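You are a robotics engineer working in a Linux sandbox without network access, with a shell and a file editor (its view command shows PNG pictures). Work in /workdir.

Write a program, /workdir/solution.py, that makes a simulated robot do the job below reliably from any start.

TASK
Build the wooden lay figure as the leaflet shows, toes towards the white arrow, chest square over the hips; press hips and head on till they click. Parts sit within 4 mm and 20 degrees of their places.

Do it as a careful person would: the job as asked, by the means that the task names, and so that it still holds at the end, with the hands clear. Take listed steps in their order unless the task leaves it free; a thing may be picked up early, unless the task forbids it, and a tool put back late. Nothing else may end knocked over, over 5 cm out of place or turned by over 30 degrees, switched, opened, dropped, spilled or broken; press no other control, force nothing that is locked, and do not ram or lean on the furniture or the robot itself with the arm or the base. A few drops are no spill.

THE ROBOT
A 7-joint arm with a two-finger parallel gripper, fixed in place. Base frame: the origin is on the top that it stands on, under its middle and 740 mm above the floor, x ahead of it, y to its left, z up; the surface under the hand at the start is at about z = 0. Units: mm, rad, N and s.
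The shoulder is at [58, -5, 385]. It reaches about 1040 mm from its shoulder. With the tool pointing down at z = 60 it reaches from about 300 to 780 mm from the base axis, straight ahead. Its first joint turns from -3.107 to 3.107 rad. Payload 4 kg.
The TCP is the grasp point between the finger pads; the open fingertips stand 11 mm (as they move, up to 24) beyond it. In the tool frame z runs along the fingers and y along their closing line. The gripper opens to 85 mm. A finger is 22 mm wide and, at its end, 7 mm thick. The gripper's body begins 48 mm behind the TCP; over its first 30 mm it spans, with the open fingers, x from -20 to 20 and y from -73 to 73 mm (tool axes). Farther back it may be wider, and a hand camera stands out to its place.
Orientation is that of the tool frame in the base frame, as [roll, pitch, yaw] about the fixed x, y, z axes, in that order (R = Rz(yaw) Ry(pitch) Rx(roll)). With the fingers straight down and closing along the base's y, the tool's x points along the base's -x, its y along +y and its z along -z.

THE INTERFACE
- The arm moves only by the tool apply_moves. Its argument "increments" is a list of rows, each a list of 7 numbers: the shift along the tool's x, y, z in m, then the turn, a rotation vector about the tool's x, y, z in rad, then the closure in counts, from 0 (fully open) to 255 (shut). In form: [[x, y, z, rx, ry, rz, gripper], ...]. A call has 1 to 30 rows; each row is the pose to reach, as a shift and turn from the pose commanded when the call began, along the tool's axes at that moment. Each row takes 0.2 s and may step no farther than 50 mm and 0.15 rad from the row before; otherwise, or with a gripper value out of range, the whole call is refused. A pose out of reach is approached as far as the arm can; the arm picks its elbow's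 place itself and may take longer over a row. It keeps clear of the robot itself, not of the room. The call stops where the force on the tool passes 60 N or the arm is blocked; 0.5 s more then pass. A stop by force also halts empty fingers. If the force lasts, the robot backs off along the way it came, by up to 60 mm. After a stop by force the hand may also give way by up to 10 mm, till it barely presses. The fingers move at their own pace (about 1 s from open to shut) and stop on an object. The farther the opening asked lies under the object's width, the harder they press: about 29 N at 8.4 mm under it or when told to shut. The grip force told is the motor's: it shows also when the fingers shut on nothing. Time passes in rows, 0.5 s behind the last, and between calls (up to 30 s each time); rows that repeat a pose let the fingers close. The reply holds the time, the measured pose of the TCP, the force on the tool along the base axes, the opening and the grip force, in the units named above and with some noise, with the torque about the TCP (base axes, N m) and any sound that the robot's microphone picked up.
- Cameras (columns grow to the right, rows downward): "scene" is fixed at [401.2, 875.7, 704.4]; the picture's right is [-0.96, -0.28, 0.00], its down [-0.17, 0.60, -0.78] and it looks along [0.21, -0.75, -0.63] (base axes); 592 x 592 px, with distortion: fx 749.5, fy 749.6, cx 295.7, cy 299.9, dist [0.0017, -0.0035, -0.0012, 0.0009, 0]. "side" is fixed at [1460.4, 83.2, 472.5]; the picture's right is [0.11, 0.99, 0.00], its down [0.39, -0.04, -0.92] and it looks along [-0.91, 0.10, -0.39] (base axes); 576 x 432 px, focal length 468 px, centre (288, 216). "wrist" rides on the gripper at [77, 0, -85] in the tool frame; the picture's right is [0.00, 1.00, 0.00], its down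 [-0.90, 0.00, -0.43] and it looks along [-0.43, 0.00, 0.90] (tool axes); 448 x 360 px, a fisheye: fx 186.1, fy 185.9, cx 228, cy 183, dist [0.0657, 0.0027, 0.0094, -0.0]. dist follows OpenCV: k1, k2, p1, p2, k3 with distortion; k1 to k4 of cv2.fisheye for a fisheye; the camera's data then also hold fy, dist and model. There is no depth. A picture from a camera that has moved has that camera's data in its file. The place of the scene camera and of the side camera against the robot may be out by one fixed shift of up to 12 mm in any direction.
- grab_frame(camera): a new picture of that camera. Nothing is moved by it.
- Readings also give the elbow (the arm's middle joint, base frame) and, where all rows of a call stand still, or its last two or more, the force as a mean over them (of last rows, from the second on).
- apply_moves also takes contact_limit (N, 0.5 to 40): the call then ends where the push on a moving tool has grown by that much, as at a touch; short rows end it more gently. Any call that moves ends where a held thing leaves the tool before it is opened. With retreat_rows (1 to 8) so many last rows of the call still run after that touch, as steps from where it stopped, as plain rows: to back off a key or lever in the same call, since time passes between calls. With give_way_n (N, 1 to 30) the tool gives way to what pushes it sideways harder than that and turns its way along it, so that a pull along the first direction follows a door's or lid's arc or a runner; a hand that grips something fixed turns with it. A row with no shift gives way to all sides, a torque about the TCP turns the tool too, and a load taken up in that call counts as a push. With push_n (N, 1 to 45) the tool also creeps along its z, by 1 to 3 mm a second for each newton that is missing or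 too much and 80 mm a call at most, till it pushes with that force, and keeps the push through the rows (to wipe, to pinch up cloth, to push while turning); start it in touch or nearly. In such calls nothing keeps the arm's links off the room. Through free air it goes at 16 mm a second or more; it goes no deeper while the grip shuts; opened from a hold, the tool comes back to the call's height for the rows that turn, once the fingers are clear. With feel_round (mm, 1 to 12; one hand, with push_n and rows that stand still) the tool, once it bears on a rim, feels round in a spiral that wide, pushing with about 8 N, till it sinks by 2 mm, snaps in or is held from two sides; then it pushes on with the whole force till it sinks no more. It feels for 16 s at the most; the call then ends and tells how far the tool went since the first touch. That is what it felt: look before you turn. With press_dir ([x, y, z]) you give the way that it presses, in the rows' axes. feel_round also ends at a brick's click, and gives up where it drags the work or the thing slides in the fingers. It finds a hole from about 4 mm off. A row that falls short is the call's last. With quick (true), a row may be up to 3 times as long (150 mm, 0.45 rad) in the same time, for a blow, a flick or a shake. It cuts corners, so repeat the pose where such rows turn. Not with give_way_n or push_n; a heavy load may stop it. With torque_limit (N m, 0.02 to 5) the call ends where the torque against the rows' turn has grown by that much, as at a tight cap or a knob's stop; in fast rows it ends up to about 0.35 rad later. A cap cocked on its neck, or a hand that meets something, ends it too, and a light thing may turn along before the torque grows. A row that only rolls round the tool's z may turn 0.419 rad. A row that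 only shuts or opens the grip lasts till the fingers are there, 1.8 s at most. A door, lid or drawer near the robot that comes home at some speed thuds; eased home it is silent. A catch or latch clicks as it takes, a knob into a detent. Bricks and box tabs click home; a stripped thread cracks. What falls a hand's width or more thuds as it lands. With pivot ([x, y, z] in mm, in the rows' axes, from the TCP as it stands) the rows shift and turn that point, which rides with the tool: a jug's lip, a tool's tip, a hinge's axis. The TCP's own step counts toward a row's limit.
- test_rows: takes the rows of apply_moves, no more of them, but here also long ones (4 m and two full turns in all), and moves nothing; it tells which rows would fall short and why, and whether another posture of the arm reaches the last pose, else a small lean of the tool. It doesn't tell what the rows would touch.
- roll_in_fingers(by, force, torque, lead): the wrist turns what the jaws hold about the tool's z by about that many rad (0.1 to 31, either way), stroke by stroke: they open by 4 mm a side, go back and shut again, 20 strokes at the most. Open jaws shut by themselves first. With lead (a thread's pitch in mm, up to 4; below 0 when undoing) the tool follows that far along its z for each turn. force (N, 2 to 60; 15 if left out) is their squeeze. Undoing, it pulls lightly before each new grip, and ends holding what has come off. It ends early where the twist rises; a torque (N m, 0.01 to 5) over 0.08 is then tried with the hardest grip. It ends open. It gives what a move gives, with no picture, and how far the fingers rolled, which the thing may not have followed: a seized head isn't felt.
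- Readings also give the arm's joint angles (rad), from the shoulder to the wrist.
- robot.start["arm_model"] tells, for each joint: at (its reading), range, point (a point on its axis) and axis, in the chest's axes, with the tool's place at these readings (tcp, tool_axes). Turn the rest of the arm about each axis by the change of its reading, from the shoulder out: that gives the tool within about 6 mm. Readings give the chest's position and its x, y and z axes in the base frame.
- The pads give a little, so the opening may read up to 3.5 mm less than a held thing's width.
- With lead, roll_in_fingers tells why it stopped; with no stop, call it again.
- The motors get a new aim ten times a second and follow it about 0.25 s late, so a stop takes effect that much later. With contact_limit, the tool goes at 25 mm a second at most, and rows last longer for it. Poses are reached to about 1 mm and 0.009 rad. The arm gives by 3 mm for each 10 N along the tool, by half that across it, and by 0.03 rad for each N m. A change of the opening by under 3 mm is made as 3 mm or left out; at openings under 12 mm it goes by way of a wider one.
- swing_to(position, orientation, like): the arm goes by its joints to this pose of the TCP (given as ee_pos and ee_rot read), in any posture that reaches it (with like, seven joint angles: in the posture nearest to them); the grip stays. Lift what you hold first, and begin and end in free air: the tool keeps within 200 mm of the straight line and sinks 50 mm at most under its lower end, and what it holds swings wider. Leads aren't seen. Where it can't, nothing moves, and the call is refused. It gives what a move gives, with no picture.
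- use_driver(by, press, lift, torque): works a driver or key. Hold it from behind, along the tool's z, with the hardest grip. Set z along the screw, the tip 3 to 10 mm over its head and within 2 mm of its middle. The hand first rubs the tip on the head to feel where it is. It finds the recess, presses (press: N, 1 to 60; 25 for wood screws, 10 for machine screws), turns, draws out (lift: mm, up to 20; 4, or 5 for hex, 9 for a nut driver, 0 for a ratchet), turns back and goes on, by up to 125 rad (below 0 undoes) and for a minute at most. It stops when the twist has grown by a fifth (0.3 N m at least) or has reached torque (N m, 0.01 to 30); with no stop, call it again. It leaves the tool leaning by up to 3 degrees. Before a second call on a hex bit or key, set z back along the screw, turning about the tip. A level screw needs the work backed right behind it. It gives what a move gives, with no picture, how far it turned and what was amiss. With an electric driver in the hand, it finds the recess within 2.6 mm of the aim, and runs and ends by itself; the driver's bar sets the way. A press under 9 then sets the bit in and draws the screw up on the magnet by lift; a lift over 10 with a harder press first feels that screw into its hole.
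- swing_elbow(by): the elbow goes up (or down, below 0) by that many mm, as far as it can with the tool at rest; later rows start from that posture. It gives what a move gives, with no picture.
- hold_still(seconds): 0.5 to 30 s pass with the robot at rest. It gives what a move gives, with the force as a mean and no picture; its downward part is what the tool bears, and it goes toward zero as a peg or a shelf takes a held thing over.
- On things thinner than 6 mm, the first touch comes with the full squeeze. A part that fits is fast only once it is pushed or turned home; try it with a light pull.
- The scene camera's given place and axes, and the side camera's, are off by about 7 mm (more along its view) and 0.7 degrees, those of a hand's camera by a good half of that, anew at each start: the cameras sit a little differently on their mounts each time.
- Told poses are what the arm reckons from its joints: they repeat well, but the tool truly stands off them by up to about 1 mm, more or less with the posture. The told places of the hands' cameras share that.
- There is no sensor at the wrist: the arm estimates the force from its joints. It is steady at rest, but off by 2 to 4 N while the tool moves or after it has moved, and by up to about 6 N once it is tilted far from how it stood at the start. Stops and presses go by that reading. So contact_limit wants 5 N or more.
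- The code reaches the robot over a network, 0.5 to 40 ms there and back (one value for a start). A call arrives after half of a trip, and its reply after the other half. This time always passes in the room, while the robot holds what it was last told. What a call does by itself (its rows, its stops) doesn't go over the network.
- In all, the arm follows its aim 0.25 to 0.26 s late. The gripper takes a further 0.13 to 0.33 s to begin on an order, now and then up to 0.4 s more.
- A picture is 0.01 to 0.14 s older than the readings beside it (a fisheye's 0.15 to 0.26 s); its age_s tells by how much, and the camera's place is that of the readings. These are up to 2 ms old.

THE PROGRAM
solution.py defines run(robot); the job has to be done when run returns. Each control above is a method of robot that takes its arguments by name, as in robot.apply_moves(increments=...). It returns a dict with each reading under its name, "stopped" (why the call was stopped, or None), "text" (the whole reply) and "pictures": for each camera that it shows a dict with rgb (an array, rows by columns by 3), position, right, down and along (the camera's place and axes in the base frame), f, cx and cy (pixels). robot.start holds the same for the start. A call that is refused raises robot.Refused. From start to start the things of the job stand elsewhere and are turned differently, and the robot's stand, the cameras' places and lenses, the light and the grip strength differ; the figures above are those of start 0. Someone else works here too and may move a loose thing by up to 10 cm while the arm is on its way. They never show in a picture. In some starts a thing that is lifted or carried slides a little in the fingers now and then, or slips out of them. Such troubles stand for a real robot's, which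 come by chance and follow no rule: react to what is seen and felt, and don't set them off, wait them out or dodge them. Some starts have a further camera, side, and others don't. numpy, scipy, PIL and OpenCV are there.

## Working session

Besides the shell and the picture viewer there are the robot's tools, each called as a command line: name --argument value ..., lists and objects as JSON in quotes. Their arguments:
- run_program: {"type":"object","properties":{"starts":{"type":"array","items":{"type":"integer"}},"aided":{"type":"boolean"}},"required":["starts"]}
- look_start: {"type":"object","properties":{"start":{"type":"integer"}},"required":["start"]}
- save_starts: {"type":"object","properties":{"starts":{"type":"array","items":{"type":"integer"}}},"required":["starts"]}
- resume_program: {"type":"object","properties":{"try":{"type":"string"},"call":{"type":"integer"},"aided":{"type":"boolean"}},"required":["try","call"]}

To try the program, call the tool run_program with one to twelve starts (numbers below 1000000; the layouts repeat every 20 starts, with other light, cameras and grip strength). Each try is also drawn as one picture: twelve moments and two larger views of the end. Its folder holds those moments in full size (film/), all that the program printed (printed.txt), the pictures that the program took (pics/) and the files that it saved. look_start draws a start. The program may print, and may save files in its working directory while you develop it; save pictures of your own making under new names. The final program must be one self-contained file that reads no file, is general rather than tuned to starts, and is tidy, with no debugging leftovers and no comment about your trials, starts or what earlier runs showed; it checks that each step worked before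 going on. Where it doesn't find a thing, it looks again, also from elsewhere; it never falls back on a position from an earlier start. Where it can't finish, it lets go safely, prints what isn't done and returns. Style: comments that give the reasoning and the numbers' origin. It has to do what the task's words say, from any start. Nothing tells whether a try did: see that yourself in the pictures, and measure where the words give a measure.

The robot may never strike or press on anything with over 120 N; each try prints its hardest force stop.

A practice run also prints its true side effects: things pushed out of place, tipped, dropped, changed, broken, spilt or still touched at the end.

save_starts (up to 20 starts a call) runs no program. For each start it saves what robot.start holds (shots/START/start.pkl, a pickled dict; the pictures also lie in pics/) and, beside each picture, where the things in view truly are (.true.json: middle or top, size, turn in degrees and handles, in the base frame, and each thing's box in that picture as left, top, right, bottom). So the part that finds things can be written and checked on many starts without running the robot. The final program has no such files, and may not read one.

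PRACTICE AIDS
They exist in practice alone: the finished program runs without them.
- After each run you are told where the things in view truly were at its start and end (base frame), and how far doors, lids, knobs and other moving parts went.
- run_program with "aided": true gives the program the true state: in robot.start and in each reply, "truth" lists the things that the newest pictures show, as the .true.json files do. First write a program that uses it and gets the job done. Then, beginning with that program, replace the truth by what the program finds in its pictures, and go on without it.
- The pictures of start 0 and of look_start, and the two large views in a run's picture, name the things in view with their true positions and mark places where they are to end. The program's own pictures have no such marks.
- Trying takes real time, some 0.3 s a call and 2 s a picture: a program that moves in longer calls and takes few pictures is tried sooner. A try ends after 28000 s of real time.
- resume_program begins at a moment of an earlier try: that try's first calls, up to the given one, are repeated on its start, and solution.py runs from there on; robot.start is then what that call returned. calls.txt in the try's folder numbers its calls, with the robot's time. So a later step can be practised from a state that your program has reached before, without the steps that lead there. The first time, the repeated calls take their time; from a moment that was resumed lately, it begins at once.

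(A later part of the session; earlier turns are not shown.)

```bash
cd /workdir; cat src/j_plan.py src/l_figure.py
```

```text
# --------------------------------------------------------------------------
# Choosing a grasp that serves both for taking a part up and for setting it down
# --------------------------------------------------------------------------

ALL_ROUND = [heading(yaw) for yaw in np.arange(24) * np.pi / 12]


def level_pinches(kind):
    """The pinches with a level closing line that a lying part offers: its two outermost points face each other."""
    hull, lying = SHAPES[kind].hull, rest_poses(kind)[0]
    for closing in np.array(ALL_ROUND) @ lying[:3, :3]:
        a, b = hull[np.argmax(hull @ closing)], hull[np.argmin(hull @ closing)]
        if angle(a - b, closing) < 0.3:  # well inside the friction cone of rubber on wood
            yield (a + b) / 2, [closing], (a - b) @ closing, 0.6


# Where a part can be pinched: (middle between the pads, closing lines, width, cost).
PINCHES = {
    "shin": [(41 * Z, ALL_ROUND, 18.2, 0), (31 * Z, [Z, -Z], 62.0, 0.6)],
    "thigh": [(41 * Z, ALL_ROUND, 22.0, 0), (28 * Z, [Z, -Z], 56.0, 0.6)],
    "hips": [(9 * Z, [X, -X], 52.2, 0), (9 * Z, [Y, -Y], 31.4, 0),
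             ([14, 0, 14], [Z, -Z], 28.0, 0.6), ([-14, 0, 14], [Z, -Z], 28.0, 0.6)],
    "ball": [(8 * Z, ALL_ROUND, 26.0, 0), (8 * Z, [Z, -Z], 16.0, 0.3)],
    "chest": [(40 * Z, [Y, -Y], 34.6, 0), (40 * Z, [X, -X], 56.8, 0.5), (25 * Z, [Z, -Z], 50.0, 0.6)],
    "arm": [([8.5, 0, 4], [X, -X], 28.0, 0), ([5, 0, 5.7], [Y, -Y], 11.4, 0),
            ([17.3, 0, -52], [X, -X], 12.4, 0.3), ([17.3, 0, -30], [X, -X], 12.8, 0.3)],
    "head": [(27 * Z, ALL_ROUND, 28.2, 0), *level_pinches("head")],
}
# Where on the pad the pinch lies: (back from the tip, off the pad's middle, cost). Near an edge it holds worse.
PADS = [(depth, side, deep + 0.05 * abs(side)) for depth, deep in ((11, 0), (7.5, 0.15), (5, 0.45), (3.5, 0.9))
        for side in (0, -3.5, 3.5, -7, 7)]
BACK_OFF = 45.0  # mm behind a grasp from which the hand comes in along its fingers
HOVER = 40.0     # mm over a part's way in at which the swings begin and end
LET_GO = 7.0     # mm by which the fingers open to let go
SQUEEZE = 9.0    # mm under a part's width at which they press their hardest


class Place:
    """Where a part is to go: the poses that will do, and how far it slides down into them.

    drop is how far above its seat the part may be let go, where the fingers have no room lower down.
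    """

    def __init__(self, poses, depth=0.0, drop=0.0):
        self.poses, self.depth, self.drop = poses, depth, drop


@dataclass
class Pick:
    """How to take a part: the tool's pose in the part's frame, and the posture at BACK_OFF behind it."""
    cost: float
    grasp: np.ndarray
    width: float
    opening: float
    posture: np.ndarray


@dataclass
class Put:
    """How to set a part down: which of the place's poses it gets, and the posture at HOVER over its way in."""
    cost: float
    place: Place
    index: int
    drop: float
    posture: np.ndarray


@dataclass
class Plan:
    cost: float
    part: Body
    lift: float
    pick: Pick
    put: Put


@functools.lru_cache(maxsize=None)
def grasp_table(kind):
    """Tool poses in the part's frame, with their widths and costs: a row for each way in, a column for each pad."""
    pinches = [(axes(closing, np.cross(closing, Z if abs(closing[2]) < 1 else X), middle) @ turn(Y * lean), width, cost)
               for middle, closings, width, cost in PINCHES[kind]
               for closing in closings for lean in np.arange(48) * np.pi / 24]
    poses = np.array([[pose @ shift([side, 0, depth - finger_tip(width)]) for depth, side, _ in PADS]
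                      for pose, width, _ in pinches])
    widths, costs = np.array([pinch[1:] for pinch in pinches]).T
    return poses, widths, costs[:, None] + np.array(PADS)[:, 2]


def swept(width):
    """The room that the hand takes while it comes in or backs off along its fingers."""
    return hand_boxes(width) - [[0, 0, BACK_OFF], [0, 0, 0]]


def tight(gap):
    """The cost of passing something at this distance; 1.5 mm is what pictures and arm may be off together."""
    return np.where(gap > 1.5, 3 / np.clip(gap, 1.5, 6) - 0.5, np.inf)


class Planner:
    """Searches for the grasps that bring a part to one of some places; it keeps what it has worked out.

    After a failure, unrest adds a random cost to each way in, so that the next try is a different one.
    """

    def __init__(self, driver, part, places, unrest=0.0):
        self.driver, self.room, self.kin, self.part, self.unrest = driver, driver.room, driver.kin, part, unrest
        self.grasps, self.widths, costs = grasp_table(part.kind)
        self.costs = costs + unrest * driver.random.random((len(costs), 1))
        if places[0].depth:
            # A camera that looks across the bore has to judge the way in by distance, its weakest sense.
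            sight = unit((self.grasps[:, 0] @ MOUNT)[:, :3, 3] - mouth(part.kind))
            self.costs += 1.2 * np.maximum(0, 0.6 - sight[:, 2:])
        self.goals = [(place, index) for place in places for index in range(len(place.poses))]
        self.poses = np.concatenate([place.poses for place in places])
        self.onward = self.rough_cost(self.poses @ self.grasps[:, None, 0])
        self.own, self.points = thin(part.shape.points, 3.0), self.room.points([part])
        self.near = self.room.around(self.points, self.poses[:, :3, 3])
        self.known = {}

    def rough_cost(self, tools):
        """A quick rating of tool poses: upright is best; infinite where the arm or the table plainly rules them out."""
        reach = np.linalg.norm(tools[..., :3, 3] - self.kin.wrist * tools[..., :3, 2] - self.kin.points[1], axis=-1)
        stretch = reach / (self.kin.upper + self.kin.fore)
        up = tools[..., 2, :]
        cost = 0.35 * np.arccos(np.clip(-up[..., 2], -1, 1)) ** 2 + 2 * np.abs(up[..., 1]) + 8 * np.maximum(stretch - 0.9, 0)
        lowest = np.minimum(up @ [-60, 0, -64, 1], up @ [100, 0, -80, 1])  # the corners of the hand's box and camera
        possible = (stretch > 0.3) & (stretch < 0.985) & (up[..., 2] < 0.05) & (np.abs(up[..., 1]) < 0.45) & (lowest > 0)
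        return np.where(possible, cost, np.inf)

    def floor_cost(self, tools, width):
        return 0.4 * tight(self.room.floor_gaps(tools, hand_boxes(width)) + 0.4)

    def posture_for(self, way):
        """(cost, posture): the easiest posture from which the arm can follow this way of tool poses."""
        postures = self.kin.postures(way[0])
        for q in postures[np.argsort(self.driver.effort(postures) + 2 * self.kin.strain(postures))][:4]:
            followed = self.driver.track(q, way)
            if followed is not None and self.room.arm_gap(followed, self.points) > 12:
                return self.kin.strain(followed).max(), q
        return np.inf, None

    def room_to_take(self, pose, grasp, width, lift, near):
        """(cost, opening) for coming in over the part at this pose and lifting it."""
        best, tool = (np.inf, None), pose @ grasp
        for spare in (6.0, 4.0, 2.5):
            boxes = swept(width + 2 * spare)
            if best[0] > tight(spare + 1):
                gap = min(self.room.gap(grasp, boxes, self.own, 6) + 1, self.room.gap(tool, boxes, near, 6),
                          3 * self.room.floor_gap(tool, boxes))
                best = min(best, (tight(gap), width + 2 * spare), key=lambda choice: choice[0])
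        rising = [shift(Z * height) @ tool for height in span(0, lift, 10)]
        return best if best[1] and self.room.gap(rising, hand_boxes(width), near, 2, 1.5) > 1.5 else (np.inf, None)

    def room_to_put(self, tool, width, place):
        """(cost, drop) for bringing the part down to its place and letting go of it."""
        best, boxes = (np.inf, None), swept(width + LET_GO)
        for drop in np.arange(0, place.drop + 0.1, 2.0):
            raised = shift(Z * drop) @ tool
            if best[0] > 0.08 * drop:
                cost = 0.08 * drop + tight(self.room.gap(raised, boxes, self.near, 6)) + self.floor_cost(raised, width)[0]
                above = [shift(Z * height) @ tool for height in span(drop, place.depth + HOVER, 10)]
                if cost < best[0] and self.room.gap(above, hand_boxes(width), self.near, 2, 1.5) > 1.5:
                    best = (cost, drop)
        return best

    def once(self, method, tool, *more):
        """The method's answer for a tool pose, worked out once: turned parts give the same poses many times over."""
        key = (method.__name__, np.round(tool + 1e-4, 2).tobytes())
            self.known[key] = method(tool, *more)

    def blocked(self, tool, width, near):
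        """Whether something is in the hand's way, wherever on the pads the pinch lies."""
        return self.room.gap(tool, swept(width + 5) + [[7, 0, 0], [-7, 0, -7.5]], near, 2) < 1.5

    def posture_to_put(self, tool, place, drop):
        high, low = (shift(Z * height) @ tool for height in (place.depth + HOVER, drop))
        return self.posture_for([high, low, low @ shift(-BACK_OFF * Z)])

    def open_goals(self, way):
        """The likeliest goals for a way in."""
        if way not in self.known:
            goals = [j for j in np.argsort(self.onward[way])[:12] if np.isfinite(self.onward[way, j])]
            tools = [shift(Z * self.goals[j][0].drop) @ self.poses[j] @ self.grasps[way, 0] for j in goals]
            self.known[way] = [j for j, tool in zip(goals, tools)
                               if not self.once(self.blocked, tool, self.widths[way], self.near)]
        return self.known[way]

    def put(self, grasp, width, budget=np.inf, goals=None):
        """The cheapest way under budget to set the part down from this grasp, or None.

        Goals that turn out to be beyond the arm are struck from the list.
        """
        best, tools = None, self.poses @ grasp
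        rough = self.rough_cost(tools)
        goals = list(np.argsort(rough)) if goals is None else goals
        for j in goals[:]:
            place, index = self.goals[j]
            room, drop = self.once(self.room_to_put, tools[j], width, place) if rough[j] < budget else (np.inf, None)
            if rough[j] + room < budget:
                strain, posture = self.once(self.posture_to_put, tools[j], place, drop)
                if posture is None:
                    goals.remove(j)
                elif rough[j] + room + strain < budget:
                    best = Put(rough[j] + room + strain, place, index, drop, posture)
                    budget = best.cost - 0.05
        return best

    def direct(self, pose, lift=HOVER, budget=np.inf, patience=400):
        """The cheapest way found under budget to bring the part from this pose to a place in one grasp, or None."""
        # First the ways in that the arm reaches at both ends; then the pads that stay off the table.
        first = self.costs + self.rough_cost(pose @ self.grasps[:, 0])[:, None]
        second = self.onward.min(1)
        first[first.min(1) + second >= budget] = np.inf
        for i in np.flatnonzero(np.isfinite(first[:, 0])):
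            first[i] += self.floor_cost(pose @ self.grasps[i], self.widths[i])
        # Pads of one way in tend to fail together, so its later pads wait till other ways were tried.
        bound = first + second[:, None]
        order = np.argsort(bound + 0.12 * np.argsort(np.argsort(first, 1), 1), None)
        near = self.room.around(self.points, apply(pose, [self.part.shape.middle]))
        best, shut = None, {}
        for i, pad in zip(*np.unravel_index(order[np.isfinite(bound.flat[order])], bound.shape)):
            if bound[i, pad] >= budget:
                continue
            grasp, width, tool = self.grasps[i, pad], self.widths[i], pose @ self.grasps[i, pad]
            if i not in shut:
                shut[i] = self.blocked(pose @ self.grasps[i, 0], width, near)
            if shut[i] or not self.open_goals(i):
                continue
            patience -= 1
            if patience < 0:
                break
            room, opening = self.room_to_take(pose, grasp, width, lift, near)
            put = self.put(grasp, width, budget - first[i, pad] - room, self.open_goals(i)) if opening else None
            if put:
                strain, posture = self.posture_for([tool @ shift(-BACK_OFF * Z), tool, shift(Z * lift) @ tool])
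                pick, shut[i] = Pick(first[i, pad] + room + strain, grasp, width, opening, posture), posture is None
                if pick.cost + put.cost < budget:
                    best = Plan(pick.cost + put.cost, self.part, lift, pick, put)
                    budget, patience = best.cost - 0.05, min(patience, 60)
        return best

    def holds_good(self, plan):
        """Whether the hand still has room for the plan's grasp, now that things have been seen from close by."""
        near = self.room.around(self.points, [self.part.middle])
        room, opening = self.room_to_take(self.part.pose, plan.pick.grasp, plan.pick.width, plan.lift, near)
        plan.pick.opening = opening or plan.pick.opening
        return room < plan.pick.cost + 0.7

    def parking(self):
        """Poses in which the part can rest on the board, at the roomiest spots within easy reach."""
        spots = apply(self.room.board.pose, grid(span(-270, 270, 20), span(-85, 85, 20), [BOARD_TOP]))
        free = cKDTree(self.room.points([self.part, "rim"])[:, :2]).query(spots[:, :2])[0] - self.part.shape.radius
        worth = np.where(free > 10, np.minimum(free, 70) - 0.2 * np.abs(np.linalg.norm(spots, axis=1) - 540), -np.inf)
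        # The ball would roll off its side, and nothing is better off upside down.
        rests = [rest for rest in rest_poses(self.part.kind) if rest[2, 2] > (0.9 if self.part.kind == "ball" else -0.9)]
        poses = []
        for _ in range(4):
            if worth.max() > -np.inf:
                spot = spots[worth.argmax()]
                worth[np.linalg.norm(spots - spot, axis=1) < 90] = -np.inf
                poses += [shift(spot) @ turn(Z * yaw) @ rest @ twin for yaw in np.arange(12) * np.pi / 6 for rest in rests
                          for twin in TWINS.get(self.part.kind, [np.eye(4)])]
        return np.array(poses).reshape(-1, 4, 4)

    def detour(self, lift=HOVER, budget=np.inf, patience=24):
        """The first leg of the cheapest way found that sets the part down on the board for a new grasp, or None."""
        poses = self.parking()
        there = self.costs[:, :1] + self.rough_cost(poses @ self.grasps[:, None, 0])
        first = (self.rough_cost(self.part.pose @ self.grasps[:, 0])[:, None] + there).min(0)
        bound = first + (there + self.onward.min(1)[:, None]).min(0)
        best, order = None, bound.copy()
        for _ in range(patience):
            if not np.isfinite(order).any():
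                break
            k = order.argmin()
            # Poses like one that was tried tend to fare alike, so they wait their turn.
            order += 0.3 * (np.sum(poses[:, :3, :3] * poses[k, :3, :3], (1, 2)) > 2.6) + 0.1 * (poses[:, 2, :3] @ poses[k, 2, :3] > 0.9)
            order[k] = np.inf
            second = self.direct(poses[k], budget=budget - first[k], patience=120)
            if second:
                leg = Planner(self.driver, self.part, [Place([poses[k]])], self.unrest)
                plan = leg.direct(self.part.pose, lift, budget - second.cost, 200)
                if plan:
                    plan.cost += second.cost
                    best, budget = plan, plan.cost - 0.25
        return best


# --------------------------------------------------------------------------
# The figure
# --------------------------------------------------------------------------

class Seat(Place):
    """A place in the figure, given in the frame of the part whose rod or hole makes it.

    twist is how far a part may be turned in it: by as much as moves the far side of what it
    carries by 2 mm, half of what the task allows.
    """

    def __init__(self, figure, kind, carrier, local, depth, drop, twist=np.pi):
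        self.figure, self.kind, self.carrier, self.local = figure, kind, carrier, local
        self.depth, self.drop, self.twist = depth, drop, twist
        self.part, self.to_press, self.mended = None, kind in ("hips", "head"), 0

    @property
    def pose(self):
        """Upright and right under the rod's tip or the hole's mouth, for the carrier may lean a little."""
        rise = Z * (self.depth + mouth(self.kind)[2])
        entry = self.figure.body(self.carrier).pose @ self.local @ shift(rise)
        return shift(-rise) @ axes(entry[:3, 1], Z, entry[:3, 3])

    @property
    def poses(self):
        return self.pose @ np.array(alike(self.kind))

    def miss(self):
        """How far the part lies aside and too high (mm), and how far it is turned (rad)."""
        off = inv(self.pose) @ nearest_alike(self.kind, self.part.pose, self.pose)
        return np.linalg.norm(off[:2, 3]), off[2, 3], abs(rotvec(off)[2])

    def sits_well(self):
        _, high, twist = self.miss()
        return high < 2.5 and twist < self.twist and not self.to_press


class Figure:
    """The stand, and the seats in the order of the leaflet with what sits in them."""

    def __init__(self, stand):
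        self.stand = stand
        legs = [X * x for x in (-LEG_X, LEG_X)]
        # Heights add up the parts' lengths; a depth is what then is left of the rod (or the pin's length).
        self.seats = [Seat(self, *row) for row in (
            *[("shin", "stand", shift(leg + DISC_TOP * Z), 125, 4, 0.18) for leg in legs],
            *[("thigh", "stand", shift(leg + 87 * Z), 63, 4) for leg in legs],
            ("hips", "stand", shift(143 * Z), 7, 0),
            ("ball", "hips", shift(28 * Z), 74, 8),
            ("chest", "hips", shift(44 * Z), 58, 4, 0.06),
            *[("arm", "chest", turn(Z * yaw) @ shift([SHOULDER_X, 0, 50]), 22, 12, 0.13) for yaw in (0, np.pi)],
            ("head", "hips", shift(94 * Z), 8, 0))]

    @property
    def bodies(self):
        return [self.stand] + [seat.part for seat in self.seats if seat.part]

    def body(self, kind):
        return next(body for body in self.bodies if body.kind == kind)

    def follow(self, views, others):
        """Fit the figure as a whole to the pictures, since the stand is loose; tells whether it was found."""
        group = Group(self.bodies)
        before = group.pose
        for reaches, doubt in (((4, 3, 2, 2), (1.5, 0.01)), ((12, 8, 5, 3, 2, 2), (8, 0.1))):
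            match = fit([group], views, others, reaches, doubt, upright)[0]
            note(" follow", len(views), match, group.seen, *gap6(before, group.pose))
            if match > 0.65 or group.seen < 60:
                return True
            group.pose = before
        return False

    def refine(self, part, views, others):
        """Fit one seated part by itself: it has 0.6 mm of play on its rod, and may have turned on it."""
        before = part.pose
        match = fit([part], views, others, (4, 3, 2, 2), (0.7, 0.1), threaded(before))[0]
        if match < 0.65 or part.seen < 80:
            part.pose = before
        part.pose = nearest_alike(part.kind, part.pose, before)
        note("  refine", part.kind, match, part.seen, *gap6(before, part.pose))

    def look_for(self, seat, high, views, others):
        """The part that was let go this high over a seat, which may have turned or hung up there; or None."""
        def tried(high, twist):
            part = Body(seat.kind, seat.pose @ shift(Z * high) @ turn(Z * twist))
            part.match = fit([part], views, others, (5, 3, 2, 2), (1.0, 0.1), threaded(part.pose))[0]
            return part

        best = tried(0, 0)
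        if best.match < 0.85 or high > 2.5:
            twists = [0] if seat.twist == np.pi or best.match > 0.85 else [0, -0.4, 0.4, -0.9, 0.9]
            ways = [tried(*way) for way in grid(np.linspace(0, high, int(high / 3) + 1), twists)]
            note("  ways", np.array([w.match for w in ways]))
            best = max(ways, key=lambda part: (part.match - 0.005 * part.pose[2, 3] + 0.005 * seat.pose[2, 3]) * min(part.seen, 100))
        note(" seated", seat.kind, len(views), best.match, best.seen, *gap6(seat.pose, nearest_alike(seat.kind, best.pose, seat.pose)))
        return best if best.match > 0.6 else None


def threaded(pose):
    """A hold for fit: the part stays upright at this pose's height, which pictures from above tell badly."""
    return lambda body: np.vstack([upright(body, 0.005), 10 * np.append(np.eye(6)[2], pose[2, 3] - body.pose[2, 3])])
```

```bash
cd /workdir; cat src/m_job.py; cat w/dev_hook.py w/exp1.py w/mk.sh w/bld.sh
```

```text
# --------------------------------------------------------------------------
# The job
# --------------------------------------------------------------------------

# Where the way in is felt for: a honeycomb of 1.5 mm, nearest first. Along x, the way the camera
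# looks, errors are half as large again as along y, where the fingers centre the part.
PROBES = sorted(grid(range(-4, 5), range(-3, 4)) @ [[1.5, 0], [0.75, 1.3]], key=lambda p: np.hypot(p[0], 1.5 * p[1]))[:19]


class Job:
    """Keeps a picture of where every part is, and does whatever that picture says is next."""

    def __init__(self, robot):
        self.driver = Driver(robot)
        self.room, self.survey = self.driver.room, Survey(self.driver)
        self.figure, self.loose, self.missing = None, [], []
        self.held = self.in_hand = None
        self.stand_lost, self.reviewed, self.unrest = False, False, 0.0

    def begin(self):
        views = self.survey.first_look()
        self.figure = Figure(self.survey.stand)
        self.missing = [Body(kind, self.figure.stand.pose) for kind, count in PARTS.items() for _ in range(count)]
        self.find(views, (-440, -225), (440, 230))

    def next_step(self):
        """Do one step; tells whether there was one to do."""
        if self.stand_lost:
            self.find_stand()
        elif self.held:
            self.put_down()
        elif self.missing:
            self.search()
        else:
            for seat in self.figure.seats:
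                if seat.part and not seat.sits_well() and seat.mended < 3:
                    return self.mend(seat) or True
            for seat in self.figure.seats:
                if not seat.part:
                    return self.bring(seat.kind) or True
            return False
        return True

    # ---- Seeing ----

    @property
    def bodies(self):
        return self.loose + self.figure.bodies + [self.survey.holder, self.survey.leaflet]

    def look(self):
        view = self.driver.look()
        if self.held:
            view.carried = [Body(self.held.kind, view.tool @ self.in_hand)]
        return view

    def stereo(self, offsets):
        """Pictures from these shifts of the tool, as far as there is room for them, and from where it is."""
        driver, views = self.driver, []
        home, points = driver.aim @ driver.drift, self.room.points()
        for offset in offsets:
            for rise in (0, 25, 50):
                goal = shift(Z * rise) @ home @ shift(offset)
                way = [between(a, goal, share) for a in (driver.tool, home) for share in (0.3, 0.65, 1)]
                postures = driver.track(driver.joints, way[:3])
                if (postures is not None and self.room.arm_gap(postures, points) > 8
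                        and min(self.room.floor_gap(way, driver.boxes()), self.room.gap(way, driver.boxes(), points)) > 5):
                    driver.glide(goal)
                    views.append(self.look())
                    break
        driver.glide(home)
        return views + [self.look()]

    def lose(self, part):
        note("LOST", part.kind)
        self.room.clouds.pop(part, None)
        self.loose = [other for other in self.loose if other is not part]
        self.missing.append(part)

    def roll_call(self, views):
        """Check the loose parts that the pictures show from near by; those that have gone are missing."""
        for part in self.loose[:]:
            near = [view for view in views if np.linalg.norm(view.eye - part.middle) < 330]
            probe = Body(part.kind, part.pose)
            match = fit([probe], near, [body for body in self.bodies if body is not part], (3, 2, 2), (1.5, 0.05))[0]
            if probe.seen > 20 and match < 0.75: note("  roll", part.kind, len(near), match, probe.seen)
            if probe.seen > 20 and match < 0.4:
                self.lose(part)

    def follow_figure(self, views):
        self.stand_lost = not self.figure.follow(views, self.bodies)
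        self.room.note(*self.figure.bodies)
        if self.stand_lost:
            raise Trouble("the stand is not where it was")

    def find(self, views, low, high, passes=3):
        wanted = [part.kind for part in self.missing]
        for part in find_parts(views, self.room, low, high, wanted, self.bodies, passes):
            note("found", part.kind, part.match, part.middle, part.pose[2, :3])
            self.missing.remove(next(lost for lost in self.missing if lost.kind == part.kind))
            self.loose.append(part)
            self.room.note(part)

    def search(self):
        """Look for the missing parts: round where one was last seen, then over the board, then over the whole table."""
        spot = self.missing[0].middle * [1, 1, 0]
        local = apply(inv(self.room.board.pose), spot)[:2]
        for take_views, low, high, passes in ((lambda: self.survey.around(spot), local - 150, local + 150, 2),
                                              (self.survey.overview, (-440, -235), (440, 230), 2),
                                              (lambda: self.survey.overview(525, 200, -200), (-640, -260), (640, 400), 3)):
            views = take_views()
            self.roll_call(views)
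            self.find(views, low, high, passes)
            if not self.missing:
                return
        raise Trouble(f"the {self.missing[0].kind} is nowhere to be seen")

    def find_stand(self):
        views = self.survey.around(self.figure.stand.pose[:3, 3])
        if not self.figure.follow(views, self.bodies):
            Group(self.figure.bodies).pose = find_stand(views, self.room.board).pose
        self.follow_figure(views)

    # ---- Choosing ----

    def planner(self, part, places):
        return Planner(self.driver, part, places, self.unrest)

    def cover(self, part):
        """The loose parts that lie on top of this one."""
        own = part.cloud()
        below = cKDTree(own[:, :2])

        def covers(points):
            distance, nearest = below.query(points[:, :2], distance_upper_bound=2.0)
            over = np.isfinite(distance)
            return over.sum() > 5 and points[over, 2].mean() > own[nearest[over], 2].mean() + 3
        return [other for other in self.loose if other is not part and covers(other.cloud())]

    def choose(self, kind):
        """The next move towards filling a seat of this kind."""
        seats = [seat for seat in self.figure.seats if seat.kind == kind]
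        vacant = [seat for seat in seats if not seat.part]
        parts = [part for part in self.loose if part.kind == kind]
        # A lying part suits fewer seats than a standing one, so it has the first choice.
        for group in ([part for part in parts if part.pose[2, 2] < 0.7], [part for part in parts if part.pose[2, 2] >= 0.7]):
            planners = [self.planner(part, vacant) for part in group if not self.cover(part)]
            best = cheapest(planner.direct(planner.part.pose) for planner in planners)
            # A second grasp costs about as much as one tight spot does.
            if not best or best.cost > 1.5:
                best = cheapest(planner.detour(budget=best.cost - 1 if best else np.inf) for planner in planners) or best
            if best:
                return best
        # A lying arm can be hung from one side only; so the arm that hangs there moves to the other shoulder.
        if kind == "arm":
            for seat in seats:
                plan = seat.part and self.planner(seat.part, vacant).direct(seat.part.pose, seat.depth + HOVER)
                if plan:
                    return plan
        # Failing all that, the part, or what covers or crowds it, is moved to a roomier spot.
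        for part in sorted(self.loose, key=lambda other: min(np.linalg.norm(other.middle - part.middle) for part in parts)):
            if not self.cover(part):
                spots = self.planner(part, vacant).parking()
                plan = len(spots) and self.planner(part, [Place(spots)]).direct(part.pose)
                if plan:
                    self.unrest += 0.3
                    return plan
        raise Trouble(f"there is no way to take the {kind}")

    # ---- Handling ----

    def go(self, posture):
        self.driver.get_clear()
        route = self.driver.route(posture)
        if route is None:
            raise Trouble("there is no clear way for the arm")
        self.driver.swing(route)

    def bring(self, kind):
        plan = self.choose(kind)
        note("PLAN", plan.part.kind, type(plan.put.place).__name__, desc(plan))
        self.approach(plan)
        self.take(plan)
        self.deliver(plan.put)

    def approach(self, plan):
        """Come to BACK_OFF behind the grasp, and see from there just where the part is."""
        driver, part = self.driver, plan.part
        driver.get_clear()
        driver.grip(plan.pick.opening)
        views, before = [], part.pose
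        if part in self.loose:
            # Someone may have moved things, so the hand looks before it goes down among them.
            back = part.pose @ plan.pick.grasp @ shift(-BACK_OFF * Z)
            above = driver.track(plan.pick.posture, [shift(Z * height) @ back for height in (40, 80)])
            route = above is not None and driver.route(above[-1])
            if route:
                driver.swing(route)
                views.append(self.look())
                self.roll_call(views)
        if self.missing:
            raise Trouble("something has been moved")
        self.go(plan.pick.posture)
        views = self.stereo([[-25, 40, 0], [-25, -40, 0]])
        if part in self.loose:
            best_fit(part, views, [body for body in self.bodies if body is not part])
            note("take", part.kind, len(views), part.match, *gap6(before, part.pose))
            self.room.note(part)
            if part.match < 0.6:
                self.lose(part)
            self.roll_call(views)
        else:
            self.follow_figure(views)
            self.figure.refine(part, views, self.bodies)
        if (self.missing or pose_gap(part.kind, before, part.pose) > 8
                or not self.planner(part, [plan.put.place]).holds_good(plan)):
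            tidy(part)
            raise Trouble(f"the {part.kind} does not lie as was thought")

    def take(self, plan):
        """Grasp the part and lift it."""
        driver, part, pick = self.driver, plan.part, plan.pick
        tool = part.pose @ pick.grasp
        back = tool @ shift(-BACK_OFF * Z)
        driver.glide(back)
        stopped = driver.glide(tool, contact_limit=8)
        note(" at", stopped and driver.reading["stopped"], *gap6(tool, driver.tool))
        self.in_hand = inv(driver.tool) @ part.pose
        arrived = np.linalg.norm(driver.tool[:3, 3] - tool[:3, 3]) < 3
        if arrived:
            driver.grip(pick.width - SQUEEZE)
            driver.rest()
        note(" width", driver.width, pick.width, driver.reading["gripper_force"], *gap6(tool, driver.tool))
        if not arrived or abs(driver.width - pick.width) > 4:
            driver.grip(pick.opening)
            driver.glide(back)
            raise Trouble(f"the fingers did not get hold of the {part.kind}")
        self.held, self.grip_width = part, driver.width
        self.loose = [other for other in self.loose if other is not part]
        del self.room.clouds[part]
        for seat in self.figure.seats:
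            if seat.part is part:
                seat.part = None
        if plan.lift:
            driver.nudge(Z * plan.lift, step=10)
            self.check_hold(self.look())

    def check_hold(self, view):
        """See how the part sits in the fingers now; gives how far it has slid."""
        driver, part, seen = self.driver, self.held, view.carried[0]
        part.pose = seen.pose
        if driver.width < self.grip_width - 5 and driver.reading["gripper_force"] < 5:
            self.held, driver.load = None, driver.load[:0]
            self.lose(part)
            raise Trouble(f"the {part.kind} slipped out of the fingers")
        match = fit([seen], [view], (), (3, 2, 2), (1.0, 0.03))[0]
        if match < 0.75:
            seen.pose = part.pose
            match = fit([seen], [view], (), (10, 7, 5, 3, 2, 2), (3.0, 0.1))[0]
        now = nearest_alike(part.kind, inv(view.tool) @ seen.pose, self.in_hand)
        slid = pose_gap(part.kind, self.in_hand, now)
        note(" hold", match, seen.seen, apply(now, mouth(part.kind)) - apply(self.in_hand, mouth(part.kind)),
             np.degrees(rotvec(now @ inv(self.in_hand))), driver.width)
        self.in_hand = now
        seen.pose = part.pose = view.tool @ now
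        points = apply(now, part.shape.points[np.argsort(part.shape.points[:, 2])])
        driver.load = np.array([[piece.min(0), piece.max(0)] for piece in np.array_split(points, 6)])
        return slid

    def put_down(self):
        """Find a place for the held part as it now sits in the fingers: its seat if that can be, else the board."""
        kind = next(seat.kind for seat in self.figure.seats if not seat.part)
        vacant = [seat for seat in self.figure.seats if seat.kind == kind == self.held.kind and not seat.part]
        self.check_hold(self.look())
        grasp = inv(self.in_hand)
        put = vacant and self.planner(self.held, vacant).put(grasp, self.grip_width)
        if not put:
            spots = self.planner(self.held, self.figure.seats[:1]).parking()
            put = self.planner(self.held, [Place(spots, drop=12)]).put(grasp, self.grip_width)
        if not put:
            raise Trouble(f"there is no place for the {self.held.kind}")
        self.deliver(put)

    def deliver(self, put):
        driver, place = self.driver, put.place
        self.go(put.posture)
        if not isinstance(place, Seat):
            view = self.look()
            self.check_hold(view)
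            self.roll_call([view])
            part, part.pose = self.held, place.poses[put.index]
            stopped = driver.glide(shift(Z * put.drop) @ part.pose @ inv(self.in_hand), contact_limit=5)
            note(" parked", stopped, *gap6(part.pose @ inv(self.in_hand), driver.tool))
            self.let_go()
            self.loose.append(part)
            self.room.note(part)
            return
        views = self.stereo([[0, 35, 0], [0, -35, 0]])
        self.check_hold(views[-1])
        self.follow_figure(views)
        if place.carrier != "stand":
            self.figure.refine(self.figure.body(place.carrier), views, self.bodies)
        self.lower(place, self.feel_in(place, place.poses[put.index] @ inv(self.in_hand)), put.drop)

    def feel_in(self, seat, tool):
        """Start the held part on its rod or in its hole; gives the tool's pose for the seat as it was felt.

        The chamfers catch about 1 mm. Where the part bears on the rim instead, it is lifted and tried
        a little aside: sliding it there would drag the loose stand along.
        """
        driver = self.driver
        across = axes(tool[:3, 1], Z)[:3, :2]
        for count, offset in enumerate(PROBES):
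            # The hips have two holes, so they are also tried turned a little either way.
            twist = 0.04 * ((count + 1) % 3 - 1) * (seat.kind == "hips" and count > 4)
            tried = shift(across @ offset) @ turn(Z * twist, seat.pose[:3, 3]) @ tool
            driver.glide(shift(Z * (seat.depth + 3)) @ tried, step=15)
            if not count: self.look()
            stopped = driver.glide(shift(Z * (seat.depth - 5)) @ tried, step=1.0, contact_limit=5)
            note(" probe", count, offset, stopped, driver.tool[:3, 3] - tool[:3, 3] - Z * seat.depth, driver.reading["force"])
            if not stopped or driver.tool[2, 3] - tool[2, 3] < seat.depth - 3.5:
                return tried
            driver.nudge(3 * Z)
        driver.glide(shift(Z * (seat.depth + HOVER)) @ tool, step=15)
        raise Trouble(f"the {seat.kind} did not find its way in")

    def lower(self, seat, tool, drop):
        """Bring the part down to its seat, press it home if it is one that clicks, let go and look at it."""
        driver, part, clicks = self.driver, self.held, self.driver.clicks
        if driver.tool[2, 3] > tool[2, 3] + drop + 2 and not seat.to_press:
            stopped = driver.glide(shift(Z * (drop + 0.5)) @ tool, step=5, contact_limit=10)
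            note(" down", stopped and driver.reading["stopped"], driver.tool[:3, 3] - tool[:3, 3], driver.reading["force"], extra(driver.reading))
        if seat.to_press:
            # The pads begin to slide at about 28 N, so only a repeated try comes near that.
            driver.push_down(18 + 4 * seat.mended)
            seat.to_press = driver.clicks == clicks
            note(" pressed", not seat.to_press, driver.tool[:3, 3] - tool[:3, 3], driver.reading["force"])
        high = max(0, driver.tool[2, 3] - tool[2, 3])
        self.let_go()
        part.pose = seat.pose
        self.room.note(part)
        views = self.stereo([[-25, 40, 0], [-25, -40, 0]])
        del self.room.clouds[part]
        self.figure.follow(views, self.bodies + [part])
        seat.part = self.figure.look_for(seat, high, views, self.bodies)
        self.room.note(*self.figure.bodies)
        if not seat.part:
            self.lose(part)
            raise Trouble(f"the {part.kind} did not stay in its place")

    def let_go(self):
        driver = self.driver
        driver.grip(self.grip_width + LET_GO)
        self.held, driver.load = None, driver.load[:0]
        driver.glide(driver.aim @ driver.drift @ shift(-BACK_OFF * Z), step=10)

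    def mend(self, seat):
        """Take a seated part again, turn it right and push it down."""
        seat.mended += 1
        note("MEND", seat.kind, np.array(seat.miss()))
        part = seat.part
        plan = self.planner(part, [Place([nearest_alike(seat.kind, seat.pose, part.pose)])]).direct(part.pose, 0)
        if plan:
            note("PLAN", desc(plan))
            self.approach(plan)
            self.take(plan)
            tool = nearest_alike(seat.kind, seat.pose, part.pose) @ inv(self.in_hand)
            self.driver.glide(shift(Z * (self.driver.tool[2, 3] - tool[2, 3])) @ tool)
            self.lower(seat, tool, 0)


def cheapest(plans):
    return min((plan for plan in plans if plan), key=lambda plan: plan.cost, default=None)

import pickle, time, traceback, io, os
np.set_printoptions(suppress=True, precision=2, linewidth=200)
NOTES=[]
def note(*a):
    NOTES.append(' '.join(str(np.round(x,2)) if isinstance(x,(float,np.ndarray,np.floating)) else str(x) for x in a))
    with open('notes.txt','a') as f: f.write('%d %s\n'%(Rec.me.n if Rec.me else 0,NOTES[-1]))
def gap6(a,b):
    return b[:3,3]-a[:3,3], np.degrees(rotvec(b@inv(a)))
def extra(r):
    std=('clock','ee_','force','mean force','ft_t','gripper_','joint','elbow','chest')
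    return ' | '.join(l for l in r['text'].split('\n') if not l.startswith(std))
class Rec:
    me=None
    def __init__(s,robot,n=0): s.r=robot; s.start=robot.start; s.Refused=robot.Refused; s.n=n; s.log=[]; s.t=0; Rec.me=s
    def __getattr__(s,name):
        f=getattr(s.r,name)
        def g(**k):
            s.n+=1; t=time.time()
            r=f(**k); s.t+=time.time()-t
            s.log.append((s.n,name,k,{a:b for a,b in r.items() if a not in('pictures',)}))
            return r
        return g
class Pk(pickle.Pickler):
    def persistent_id(s,o):
        if isinstance(o,type) and globals().get(o.__name__) is o and o.__module__==View.__module__: return ('c',o.__name__)
        if isinstance(o,Shape): return ('s',[k for k,v in SHAPES.items() if v is o][0])
        if isinstance(o,Rec): return ('r',0)
class Un(pickle.Unpickler):
    def persistent_load(s,p): return globals()[p[1]] if p[0]=='c' else SHAPES[p[1]] if p[0]=='s' else Rec.me
def _get(s):
    d=dict(s.__dict__); d.update(field=None,maps=None,lab=None); d['rgb']=cv2.imencode('.png',s.rgb)[1]; return d
def _set(s,d):
    s.__dict__.update(d); s.rgb=cv2.imdecode(d['rgb'],1)
    s.lab=cv2.GaussianBlur(cv2.cvtColor(s.rgb.astype(np.float32)/255,cv2.COLOR_RGB2Lab),(0,0),0.6)*np.float32([1,2,2])
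View.__getstate__,View.__setstate__=_get,_set
def dump(o,f):
    with open(f,'wb') as h: Pk(h,4).dump(o)
def undump(f): return Un(open(f,'rb')).load()
ALLVIEWS=[]
_look=Driver.look
def look(s,camera='wrist'):
    v=_look(s,camera); v.n=Rec.me.n; ALLVIEWS.append(v); return v
Driver.look=look
def blockers(d,t,w,skip=()):
    o=[(getattr(k,'kind',k),round(float(d.room.gap(t,swept(w),c)),1)) for k,c in d.room.clouds.items() if k not in skip]
    return ' '.join('%s:%s'%x for x in o if x[1]<6)+' floor:%.1f'%d.room.floor_gap(t,swept(w))
def desc(p):
    if not p: return 'NONE'
    g=p.put.place.poses[p.put.index]
    return 'c%.1f(%.1f %.1f) L%d,%d d%d o%.0f-%.0f'%(p.cost,p.pick.cost,p.put.cost,np.degrees(angle((p.part.pose@p.pick.grasp)[:3,2],-Z)),np.degrees(angle((g@p.pick.grasp)[:3,2],-Z)),p.put.drop,p.pick.opening,p.pick.width)
RESUME=None
def run(robot):
    t=time.time()
    if RESUME:
        robot=Rec(robot,RESUME[1]); job=undump('/workdir/runs/%s/ck%d.pkl'%RESUME); job.driver.reading=robot.start; job.driver.__dict__.setdefault('clicks',0)
    else:
        robot=Rec(robot); job=Job(robot)
    try:
        if not RESUME: job.begin()
        fails=0
        for i in range(40):
            job.survey.views=[]; dump(job,'ck%d.pkl'%robot.n)
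            try:
                if not job.next_step(): break
            except Trouble as e:
                note('TROUBLE',e); fails+=1; job.unrest+=.1
                if fails>5: break
    except Exception: traceback.print_exc()
    finally:
        dump(dict(job=job,log=robot.log,views=ALLVIEWS),'log.pkl'); print(round(time.time()-t),round(robot.t))
cd /workdir; sh w/bld.sh; cat w/core.py w/dev_hook.py w/${1:-exp1}.py > solution.py; python -m py_compile solution.py
cd /workdir; cat src/[a-z]_*.py > w/core.py
```

```bash
cd /workdir; cat w/sm.py w/tru.py w/lg.py w/t2.py; cat w/shp2.py
```

```text
import sys,re
# compact story of a run: plans, probes, presses, troubles
for run in sys.argv[1:]:
    out=[];pr=None;push=None
    for l in open(f'/workdir/runs/{run}/notes.txt'):
        w=l.split()
        if len(w)<2: continue
        k=w[1]
        if k=='probe': pr=int(w[2]); continue
        if pr is not None: out.append('p%d'%(pr+1)); pr=None
        if k=='push': push=w[4]; continue
        if k=='PLAN': out.append('\n  %s %s'%(w[0],' '.join(w[2:]).replace('Seat ','')))
        elif k=='pressed': out.append('%s@%sN'%('click' if w[2]=='True' else 'NOCLICK',push))
        elif k=='seated': out.append('ok%s'%w[4])
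        elif k in('TROUBLE','LOST','MEND','REVIEW','END','DROP'): out.append('[%s %s]'%(w[0],' '.join(w[1:])[:110]))
        elif k=='found' and int(w[0])>75: out.append('found '+w[2])
    print(run,' '.join(out))
from lg import *
D=L(sys.argv[1]); names=sys.argv[2].split(','); last=None
for n,name,k,r in D['log']:
    if int(sys.argv[3])<=n<=int(sys.argv[4]) and name=='grab_frame':
        s='; '.join('%s %s y%d t%d'%(t['name'][7:],[int(x) for x in t['centre']],t['yaw'],t['tilt']) for t in r['truth'] if any(w in t['name'] for w in names) and 'lay' not in t['name'])
        if s!=last: print(n,s)
        last=s
import sys
exec(open('/workdir/w/core.py').read()); exec(open('/workdir/w/dev_hook.py').read())
from mont import mont
def draw(b,w,others=(),size=130,s=3,at=None):
    bs=b if isinstance(b,list) else [b]
    c=w.project(bs[0].middle if at is None else at); o=np.round(c)-size//2
    im=cv2.warpAffine(w.rgb[...,::-1].copy(),np.float32([[s,0,-o[0]*s],[0,s,-o[1]*s]]),(int(size*s),int(size*s)),flags=cv2.INTER_CUBIC)
    for b in bs:
      for u in (w.project(b.outline(w,others)[0])-o)*s: cv2.circle(im,tuple(np.round(u*8).astype(int)),5,(255,0,0),-1,cv2.LINE_AA,3)
    return im
def L(run): return undump(f'/workdir/runs/{run}/log.pkl')
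def show(log,a,b):
    for n,name,k,r in log:
        if a<=n<=b and name!='grab_frame':
            inc=k.get('increments'); kk={x:y for x,y in k.items() if x not in('increments','like','orientation')}
            print(n,name[:5],(len(inc),(np.array(inc[-1][:6])*1000).round(1)) if inc else '',kk,r.get('clock'),r.get('ee_pos'),r.get('ee_rot'),r.get('force'),r.get('gripper_width'),extra(r)[:300])
from lg import *
import glob,re
NM={'shin':'figure shin','thigh':'figure thigh','hips':'figure hips','ball':'figure waist ball','chest':'figure chest','arm':'figure arm','head':'figure head'}
for run in sys.argv[1:]:
    D=L(run); V={v.n:v for v in D['views']}; log={x[0]:x[3] for x in D['log']}
    cks=sorted(int(re.findall(r'ck(\d+)',f)[0]) for f in glob.glob(f'/workdir/runs/{run}/ck*.pkl'))
    job=undump(f'/workdir/runs/{run}/ck{cks[0]}.pkl'); m=job.driver.mountings['wrist']
    def err(b,n):
        c=[np.array(t['centre']) for t in log[n]['truth'] if t['name']==NM.get(b.kind,'figure stand')]
        if not c: return None
        return min((b.middle-x for x in c),key=np.linalg.norm)
    print(run,'mount',m.error[:3,3],np.degrees(rotvec(m.error)))
    T={}
    for n in sorted(log):
        if n<=cks[0] and 'truth' in log[n]:
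            for t in log[n]['truth']: T[(t['name'],tuple(np.round(np.array(t['centre'])/30)))]=np.array(t['centre'])
    print(' survey',' '.join('%s%s'%(b.kind+('L' if abs(b.pose[2,2])<.7 else ''),min((b.middle-x for x in T.values()),key=np.linalg.norm).round(1)) for b in job.loose+[job.figure.stand]))
    for l in open(f'/workdir/runs/{run}/notes.txt'):
        w=l.split()
        if w[1]=='take':
            n=int(w[0]); job=undump(f'/workdir/runs/{run}/ck{max(c for c in cks if c<n)}.pkl')
            vs=[V[k] for k in sorted(V) if k<=n][-int(w[3]):]
            for v in vs: v.mounting=m
            b=min((p for p in job.loose if p.kind==w[2]),key=lambda p:np.linalg.norm(p.middle-vs[-1].tool[:3,3]))
            e0=err(b,n); best_fit(b,vs,[o for o in job.bodies if o is not b])
            low=b.cloud(); print('  ',n,b.kind,b.pose[2,:3],e0,'->',err(b,n),'gap',(low[:,2]-job.room.ground(low)).min().round(1),'view',unit(b.middle-vs[-1].eye))
from lg import *
import glob,re
def ball(p): return [Loft('dark',[(0,p[0]),(p[1],p[2]),(p[4],p[5]),(8,p[3]),(16-p[4],p[5]),(16-p[1],p[2]),(16,p[0])])]
def chest(p): return [Loft('light',[(0,p[0],p[1]),(p[2],p[3],p[4]),(p[5],p[6],p[7]),(p[11],p[12],p[13]),(50,p[8],p[9])],p[10])]
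def hips(p): return [Loft('light',[(0,p[0],p[1]),(p[2],p[3],p[4]),(p[5],p[6],p[7]),(p[8],p[9],p[10])],p[11]),rod(27,102)]
def head(p): return [Loft('light',[(0,p[0]),(p[1],p[2]),(p[3],p[4]),(p[5],p[6]),(p[7],p[8]),(p[14],p[15]),(p[9],p[10]),(p[11],p[12]),(43,p[13])])]
def arm(p): return [Loft('light',[(p[0],p[1]),(p[2],p[3]),(p[4],p[5]),(p[6],p[7]),(p[8],p[9]),(p[10],p[11]),(p[12],p[13]),(p[14],p[15])],place=shift(X*p[16])),
   Loft('dark',[(p[17],p[18]-1,p[19]-1,p[19]),(p[17]+1.2,p[18],p[19],p[19]),(p[20],p[18],p[19],p[19]),(p[21],p[24],p[22],p[25])],8,OUTWARD),rod(p[23],.5)]
G=dict(ball=(ball,[9,2,11.2,13.4,5,12.9]),chest=(chest,[18.3,10.8,13.3,22.8,13.8,33.5,28.6,17.3,28,16.5,2.6,43,29,17.4]),
 hips=(hips,[23.1,14.1,4.5,26.1,15.7,14.8,25.8,15.1,27.7,18.7,10.7,2.7]),head=(head,[5.8,7.8,6.1,9.7,7.7,15.4,11.7,22,13.6,34.1,13.3,39.9,9.6,4.2,28,14.1]),
 arm=(arm,[-93.8,2.6,-88.2,5.5,-79.4,5.6,-73.5,4.2,-52.5,6.2,-46.3,5.4,-12.6,7.1,0,6,17.3,-6.3,7,6,15.6,22.5,3.6,-22,5,3.8]))
def mk(k,p): return Shape(G[k][0](p),SHAPES[k].holes,step=4)
def instances(kind,runs):
    out=[]
    for run in runs:
        D=L(run); V={v.n:v for v in D['views']}
        cks=sorted(int(re.findall(r'ck(\d+)',f)[0]) for f in glob.glob(f'/workdir/runs/{run}/ck*.pkl'))
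        for l in open(f'/workdir/runs/{run}/notes.txt'):
            w=l.split()
            if len(w)>4 and w[1] in('take','seated') and w[2]==kind and float(w[4])>.7:
                n=int(w[0]); vs=[V[k] for k in sorted(V) if k<=n][-int(w[3]):]
                if w[1]=='take':
                    job=undump(f'/workdir/runs/{run}/ck{max(c for c in cks if c<n)}.pkl')
                    b=min((p for p in job.loose if p.kind==kind),key=lambda p:np.linalg.norm(p.middle-vs[-1].tool[:3,3]))
                else:
                    if n not in cks: continue
                    job=undump(f'/workdir/runs/{run}/ck{n}.pkl')
                    b=min((p for p in job.figure.bodies if p.kind==kind),key=lambda p:np.linalg.norm(p.middle-vs[-1].tool[:3,3]))
                for v in vs: v.mounting=job.driver.mountings['wrist']
                others=[o for o in job.bodies if o is not b and np.linalg.norm(o.middle-b.middle)<200]
                if w[1]=='take': best_fit(b,vs,others)
                out.append((b,vs,others))
    return out
def shapefit(k,p,I,rounds=(3,2,2),prior=.5):
    p=np.array(p,float);p0=p.copy()
    for reach in rounds:
        S=mk(k,p); obs=[]
        for i,(b,vs,others) in enumerate(I):
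            b.shape=S
            for w in vs:
                pts,n,col=b.outline(w,others,2.)
                if len(pts)<8: continue
                uv=w.project(pts);ac=unit(w.project(pts+.1*n)-uv);m,s=w.find_edges(uv,ac,reach)
                obs.append((i,w,uv+ac*m[:,None],uv,ac,col,np.sqrt(np.clip((s-1.5)/8,0,1))))
        def res(Ls,P,which=None):
            out=[]
            for i,w,e,uv,ac,col,wt in obs:
                r=np.zeros(len(e))
                if which is None or which==i:
                  eye=apply(inv(P[i]),w.eye)
                  for c in set(col):
                    o=[l.outline(eye,1/186) for l in Ls if l.colour==c];pt=apply(P[i],np.vstack([a for a,_ in o]));n=np.vstack([a for _,a in o])@P[i][:3,:3].T
                    u=w.project(pt);a=unit(w.project(pt+.1*n)-u);s=col==c
                    j=cKDTree(np.c_[u,a*3]).query(np.c_[uv[s],ac[s]*3])[1]; r[s]=((e[s]-u[j])*a[j]).sum(1)
                out.append(r*wt)
            return np.concatenate(out)
        P=[b.pose for b,_,_ in I]; L0=G[k][0](p); r=res(L0,P); cols=[]
        for e in np.eye(len(p)): cols.append((res(G[k][0](p+.15*e),P)-res(G[k][0](p-.15*e),P))/.3)
        mv=lambda T,y: T@shift(y[:3])@turn(y[3:]/30)
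        for i in range(len(I)):
            for e in np.eye(6): cols.append((res(L0,[mv(T,.15*e) for T in P],i)-res(L0,[mv(T,-.15*e) for T in P],i))/.3)
        J=np.clip(np.array(cols).T,-4,4); d=np.zeros(J.shape[1]); pr=np.r_[np.full(len(p),prior**-2),np.full(6*len(I),.3)]; b0=np.r_[p-p0,np.zeros(6*len(I))]
        for it in range(6):
            w_=1/(1+((r+J@d)/.7)**2)**2; d=-np.linalg.solve(J.T@(J*w_[:,None])+np.diag(pr),J.T@(r*w_)+pr*b0)
        for (b,_,_),y in zip(I,d[len(p):].reshape(-1,6)): b.pose=mv(b.pose,y)
        p=p+d[:len(p)]
    S=mk(k,p)
    for b,_,_ in I: b.shape=S
    return p
if __name__=='__main__':
    runs=['014_start39','014_start22','014_start1','014_start27']
    for k in sys.argv[1:]:
        I=instances(k,runs)[:12]; m0=[fit([Body(k,b.pose)],vs,o,(2,2),(1,.03))[0] for b,vs,o in I]
        p=shapefit(k,G[k][1],I,prior=1.0)
        print(k,len(I),p.round(1).tolist()); print(np.array(m0)); print(np.array([fit([b],vs,o,(2,2),(1,.03))[0] for b,vs,o in I]))
        mont([draw(b,vs[j],o,size=int(2.4*b.shape.radius*186/np.linalg.norm(vs[j].eye-b.middle)),s=300/int(2.4*b.shape.radius*186/np.linalg.norm(vs[j].eye-b.middle))) for b,vs,o in I[:8] for j in(0,)],f'sh_{k}.png',4)
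```

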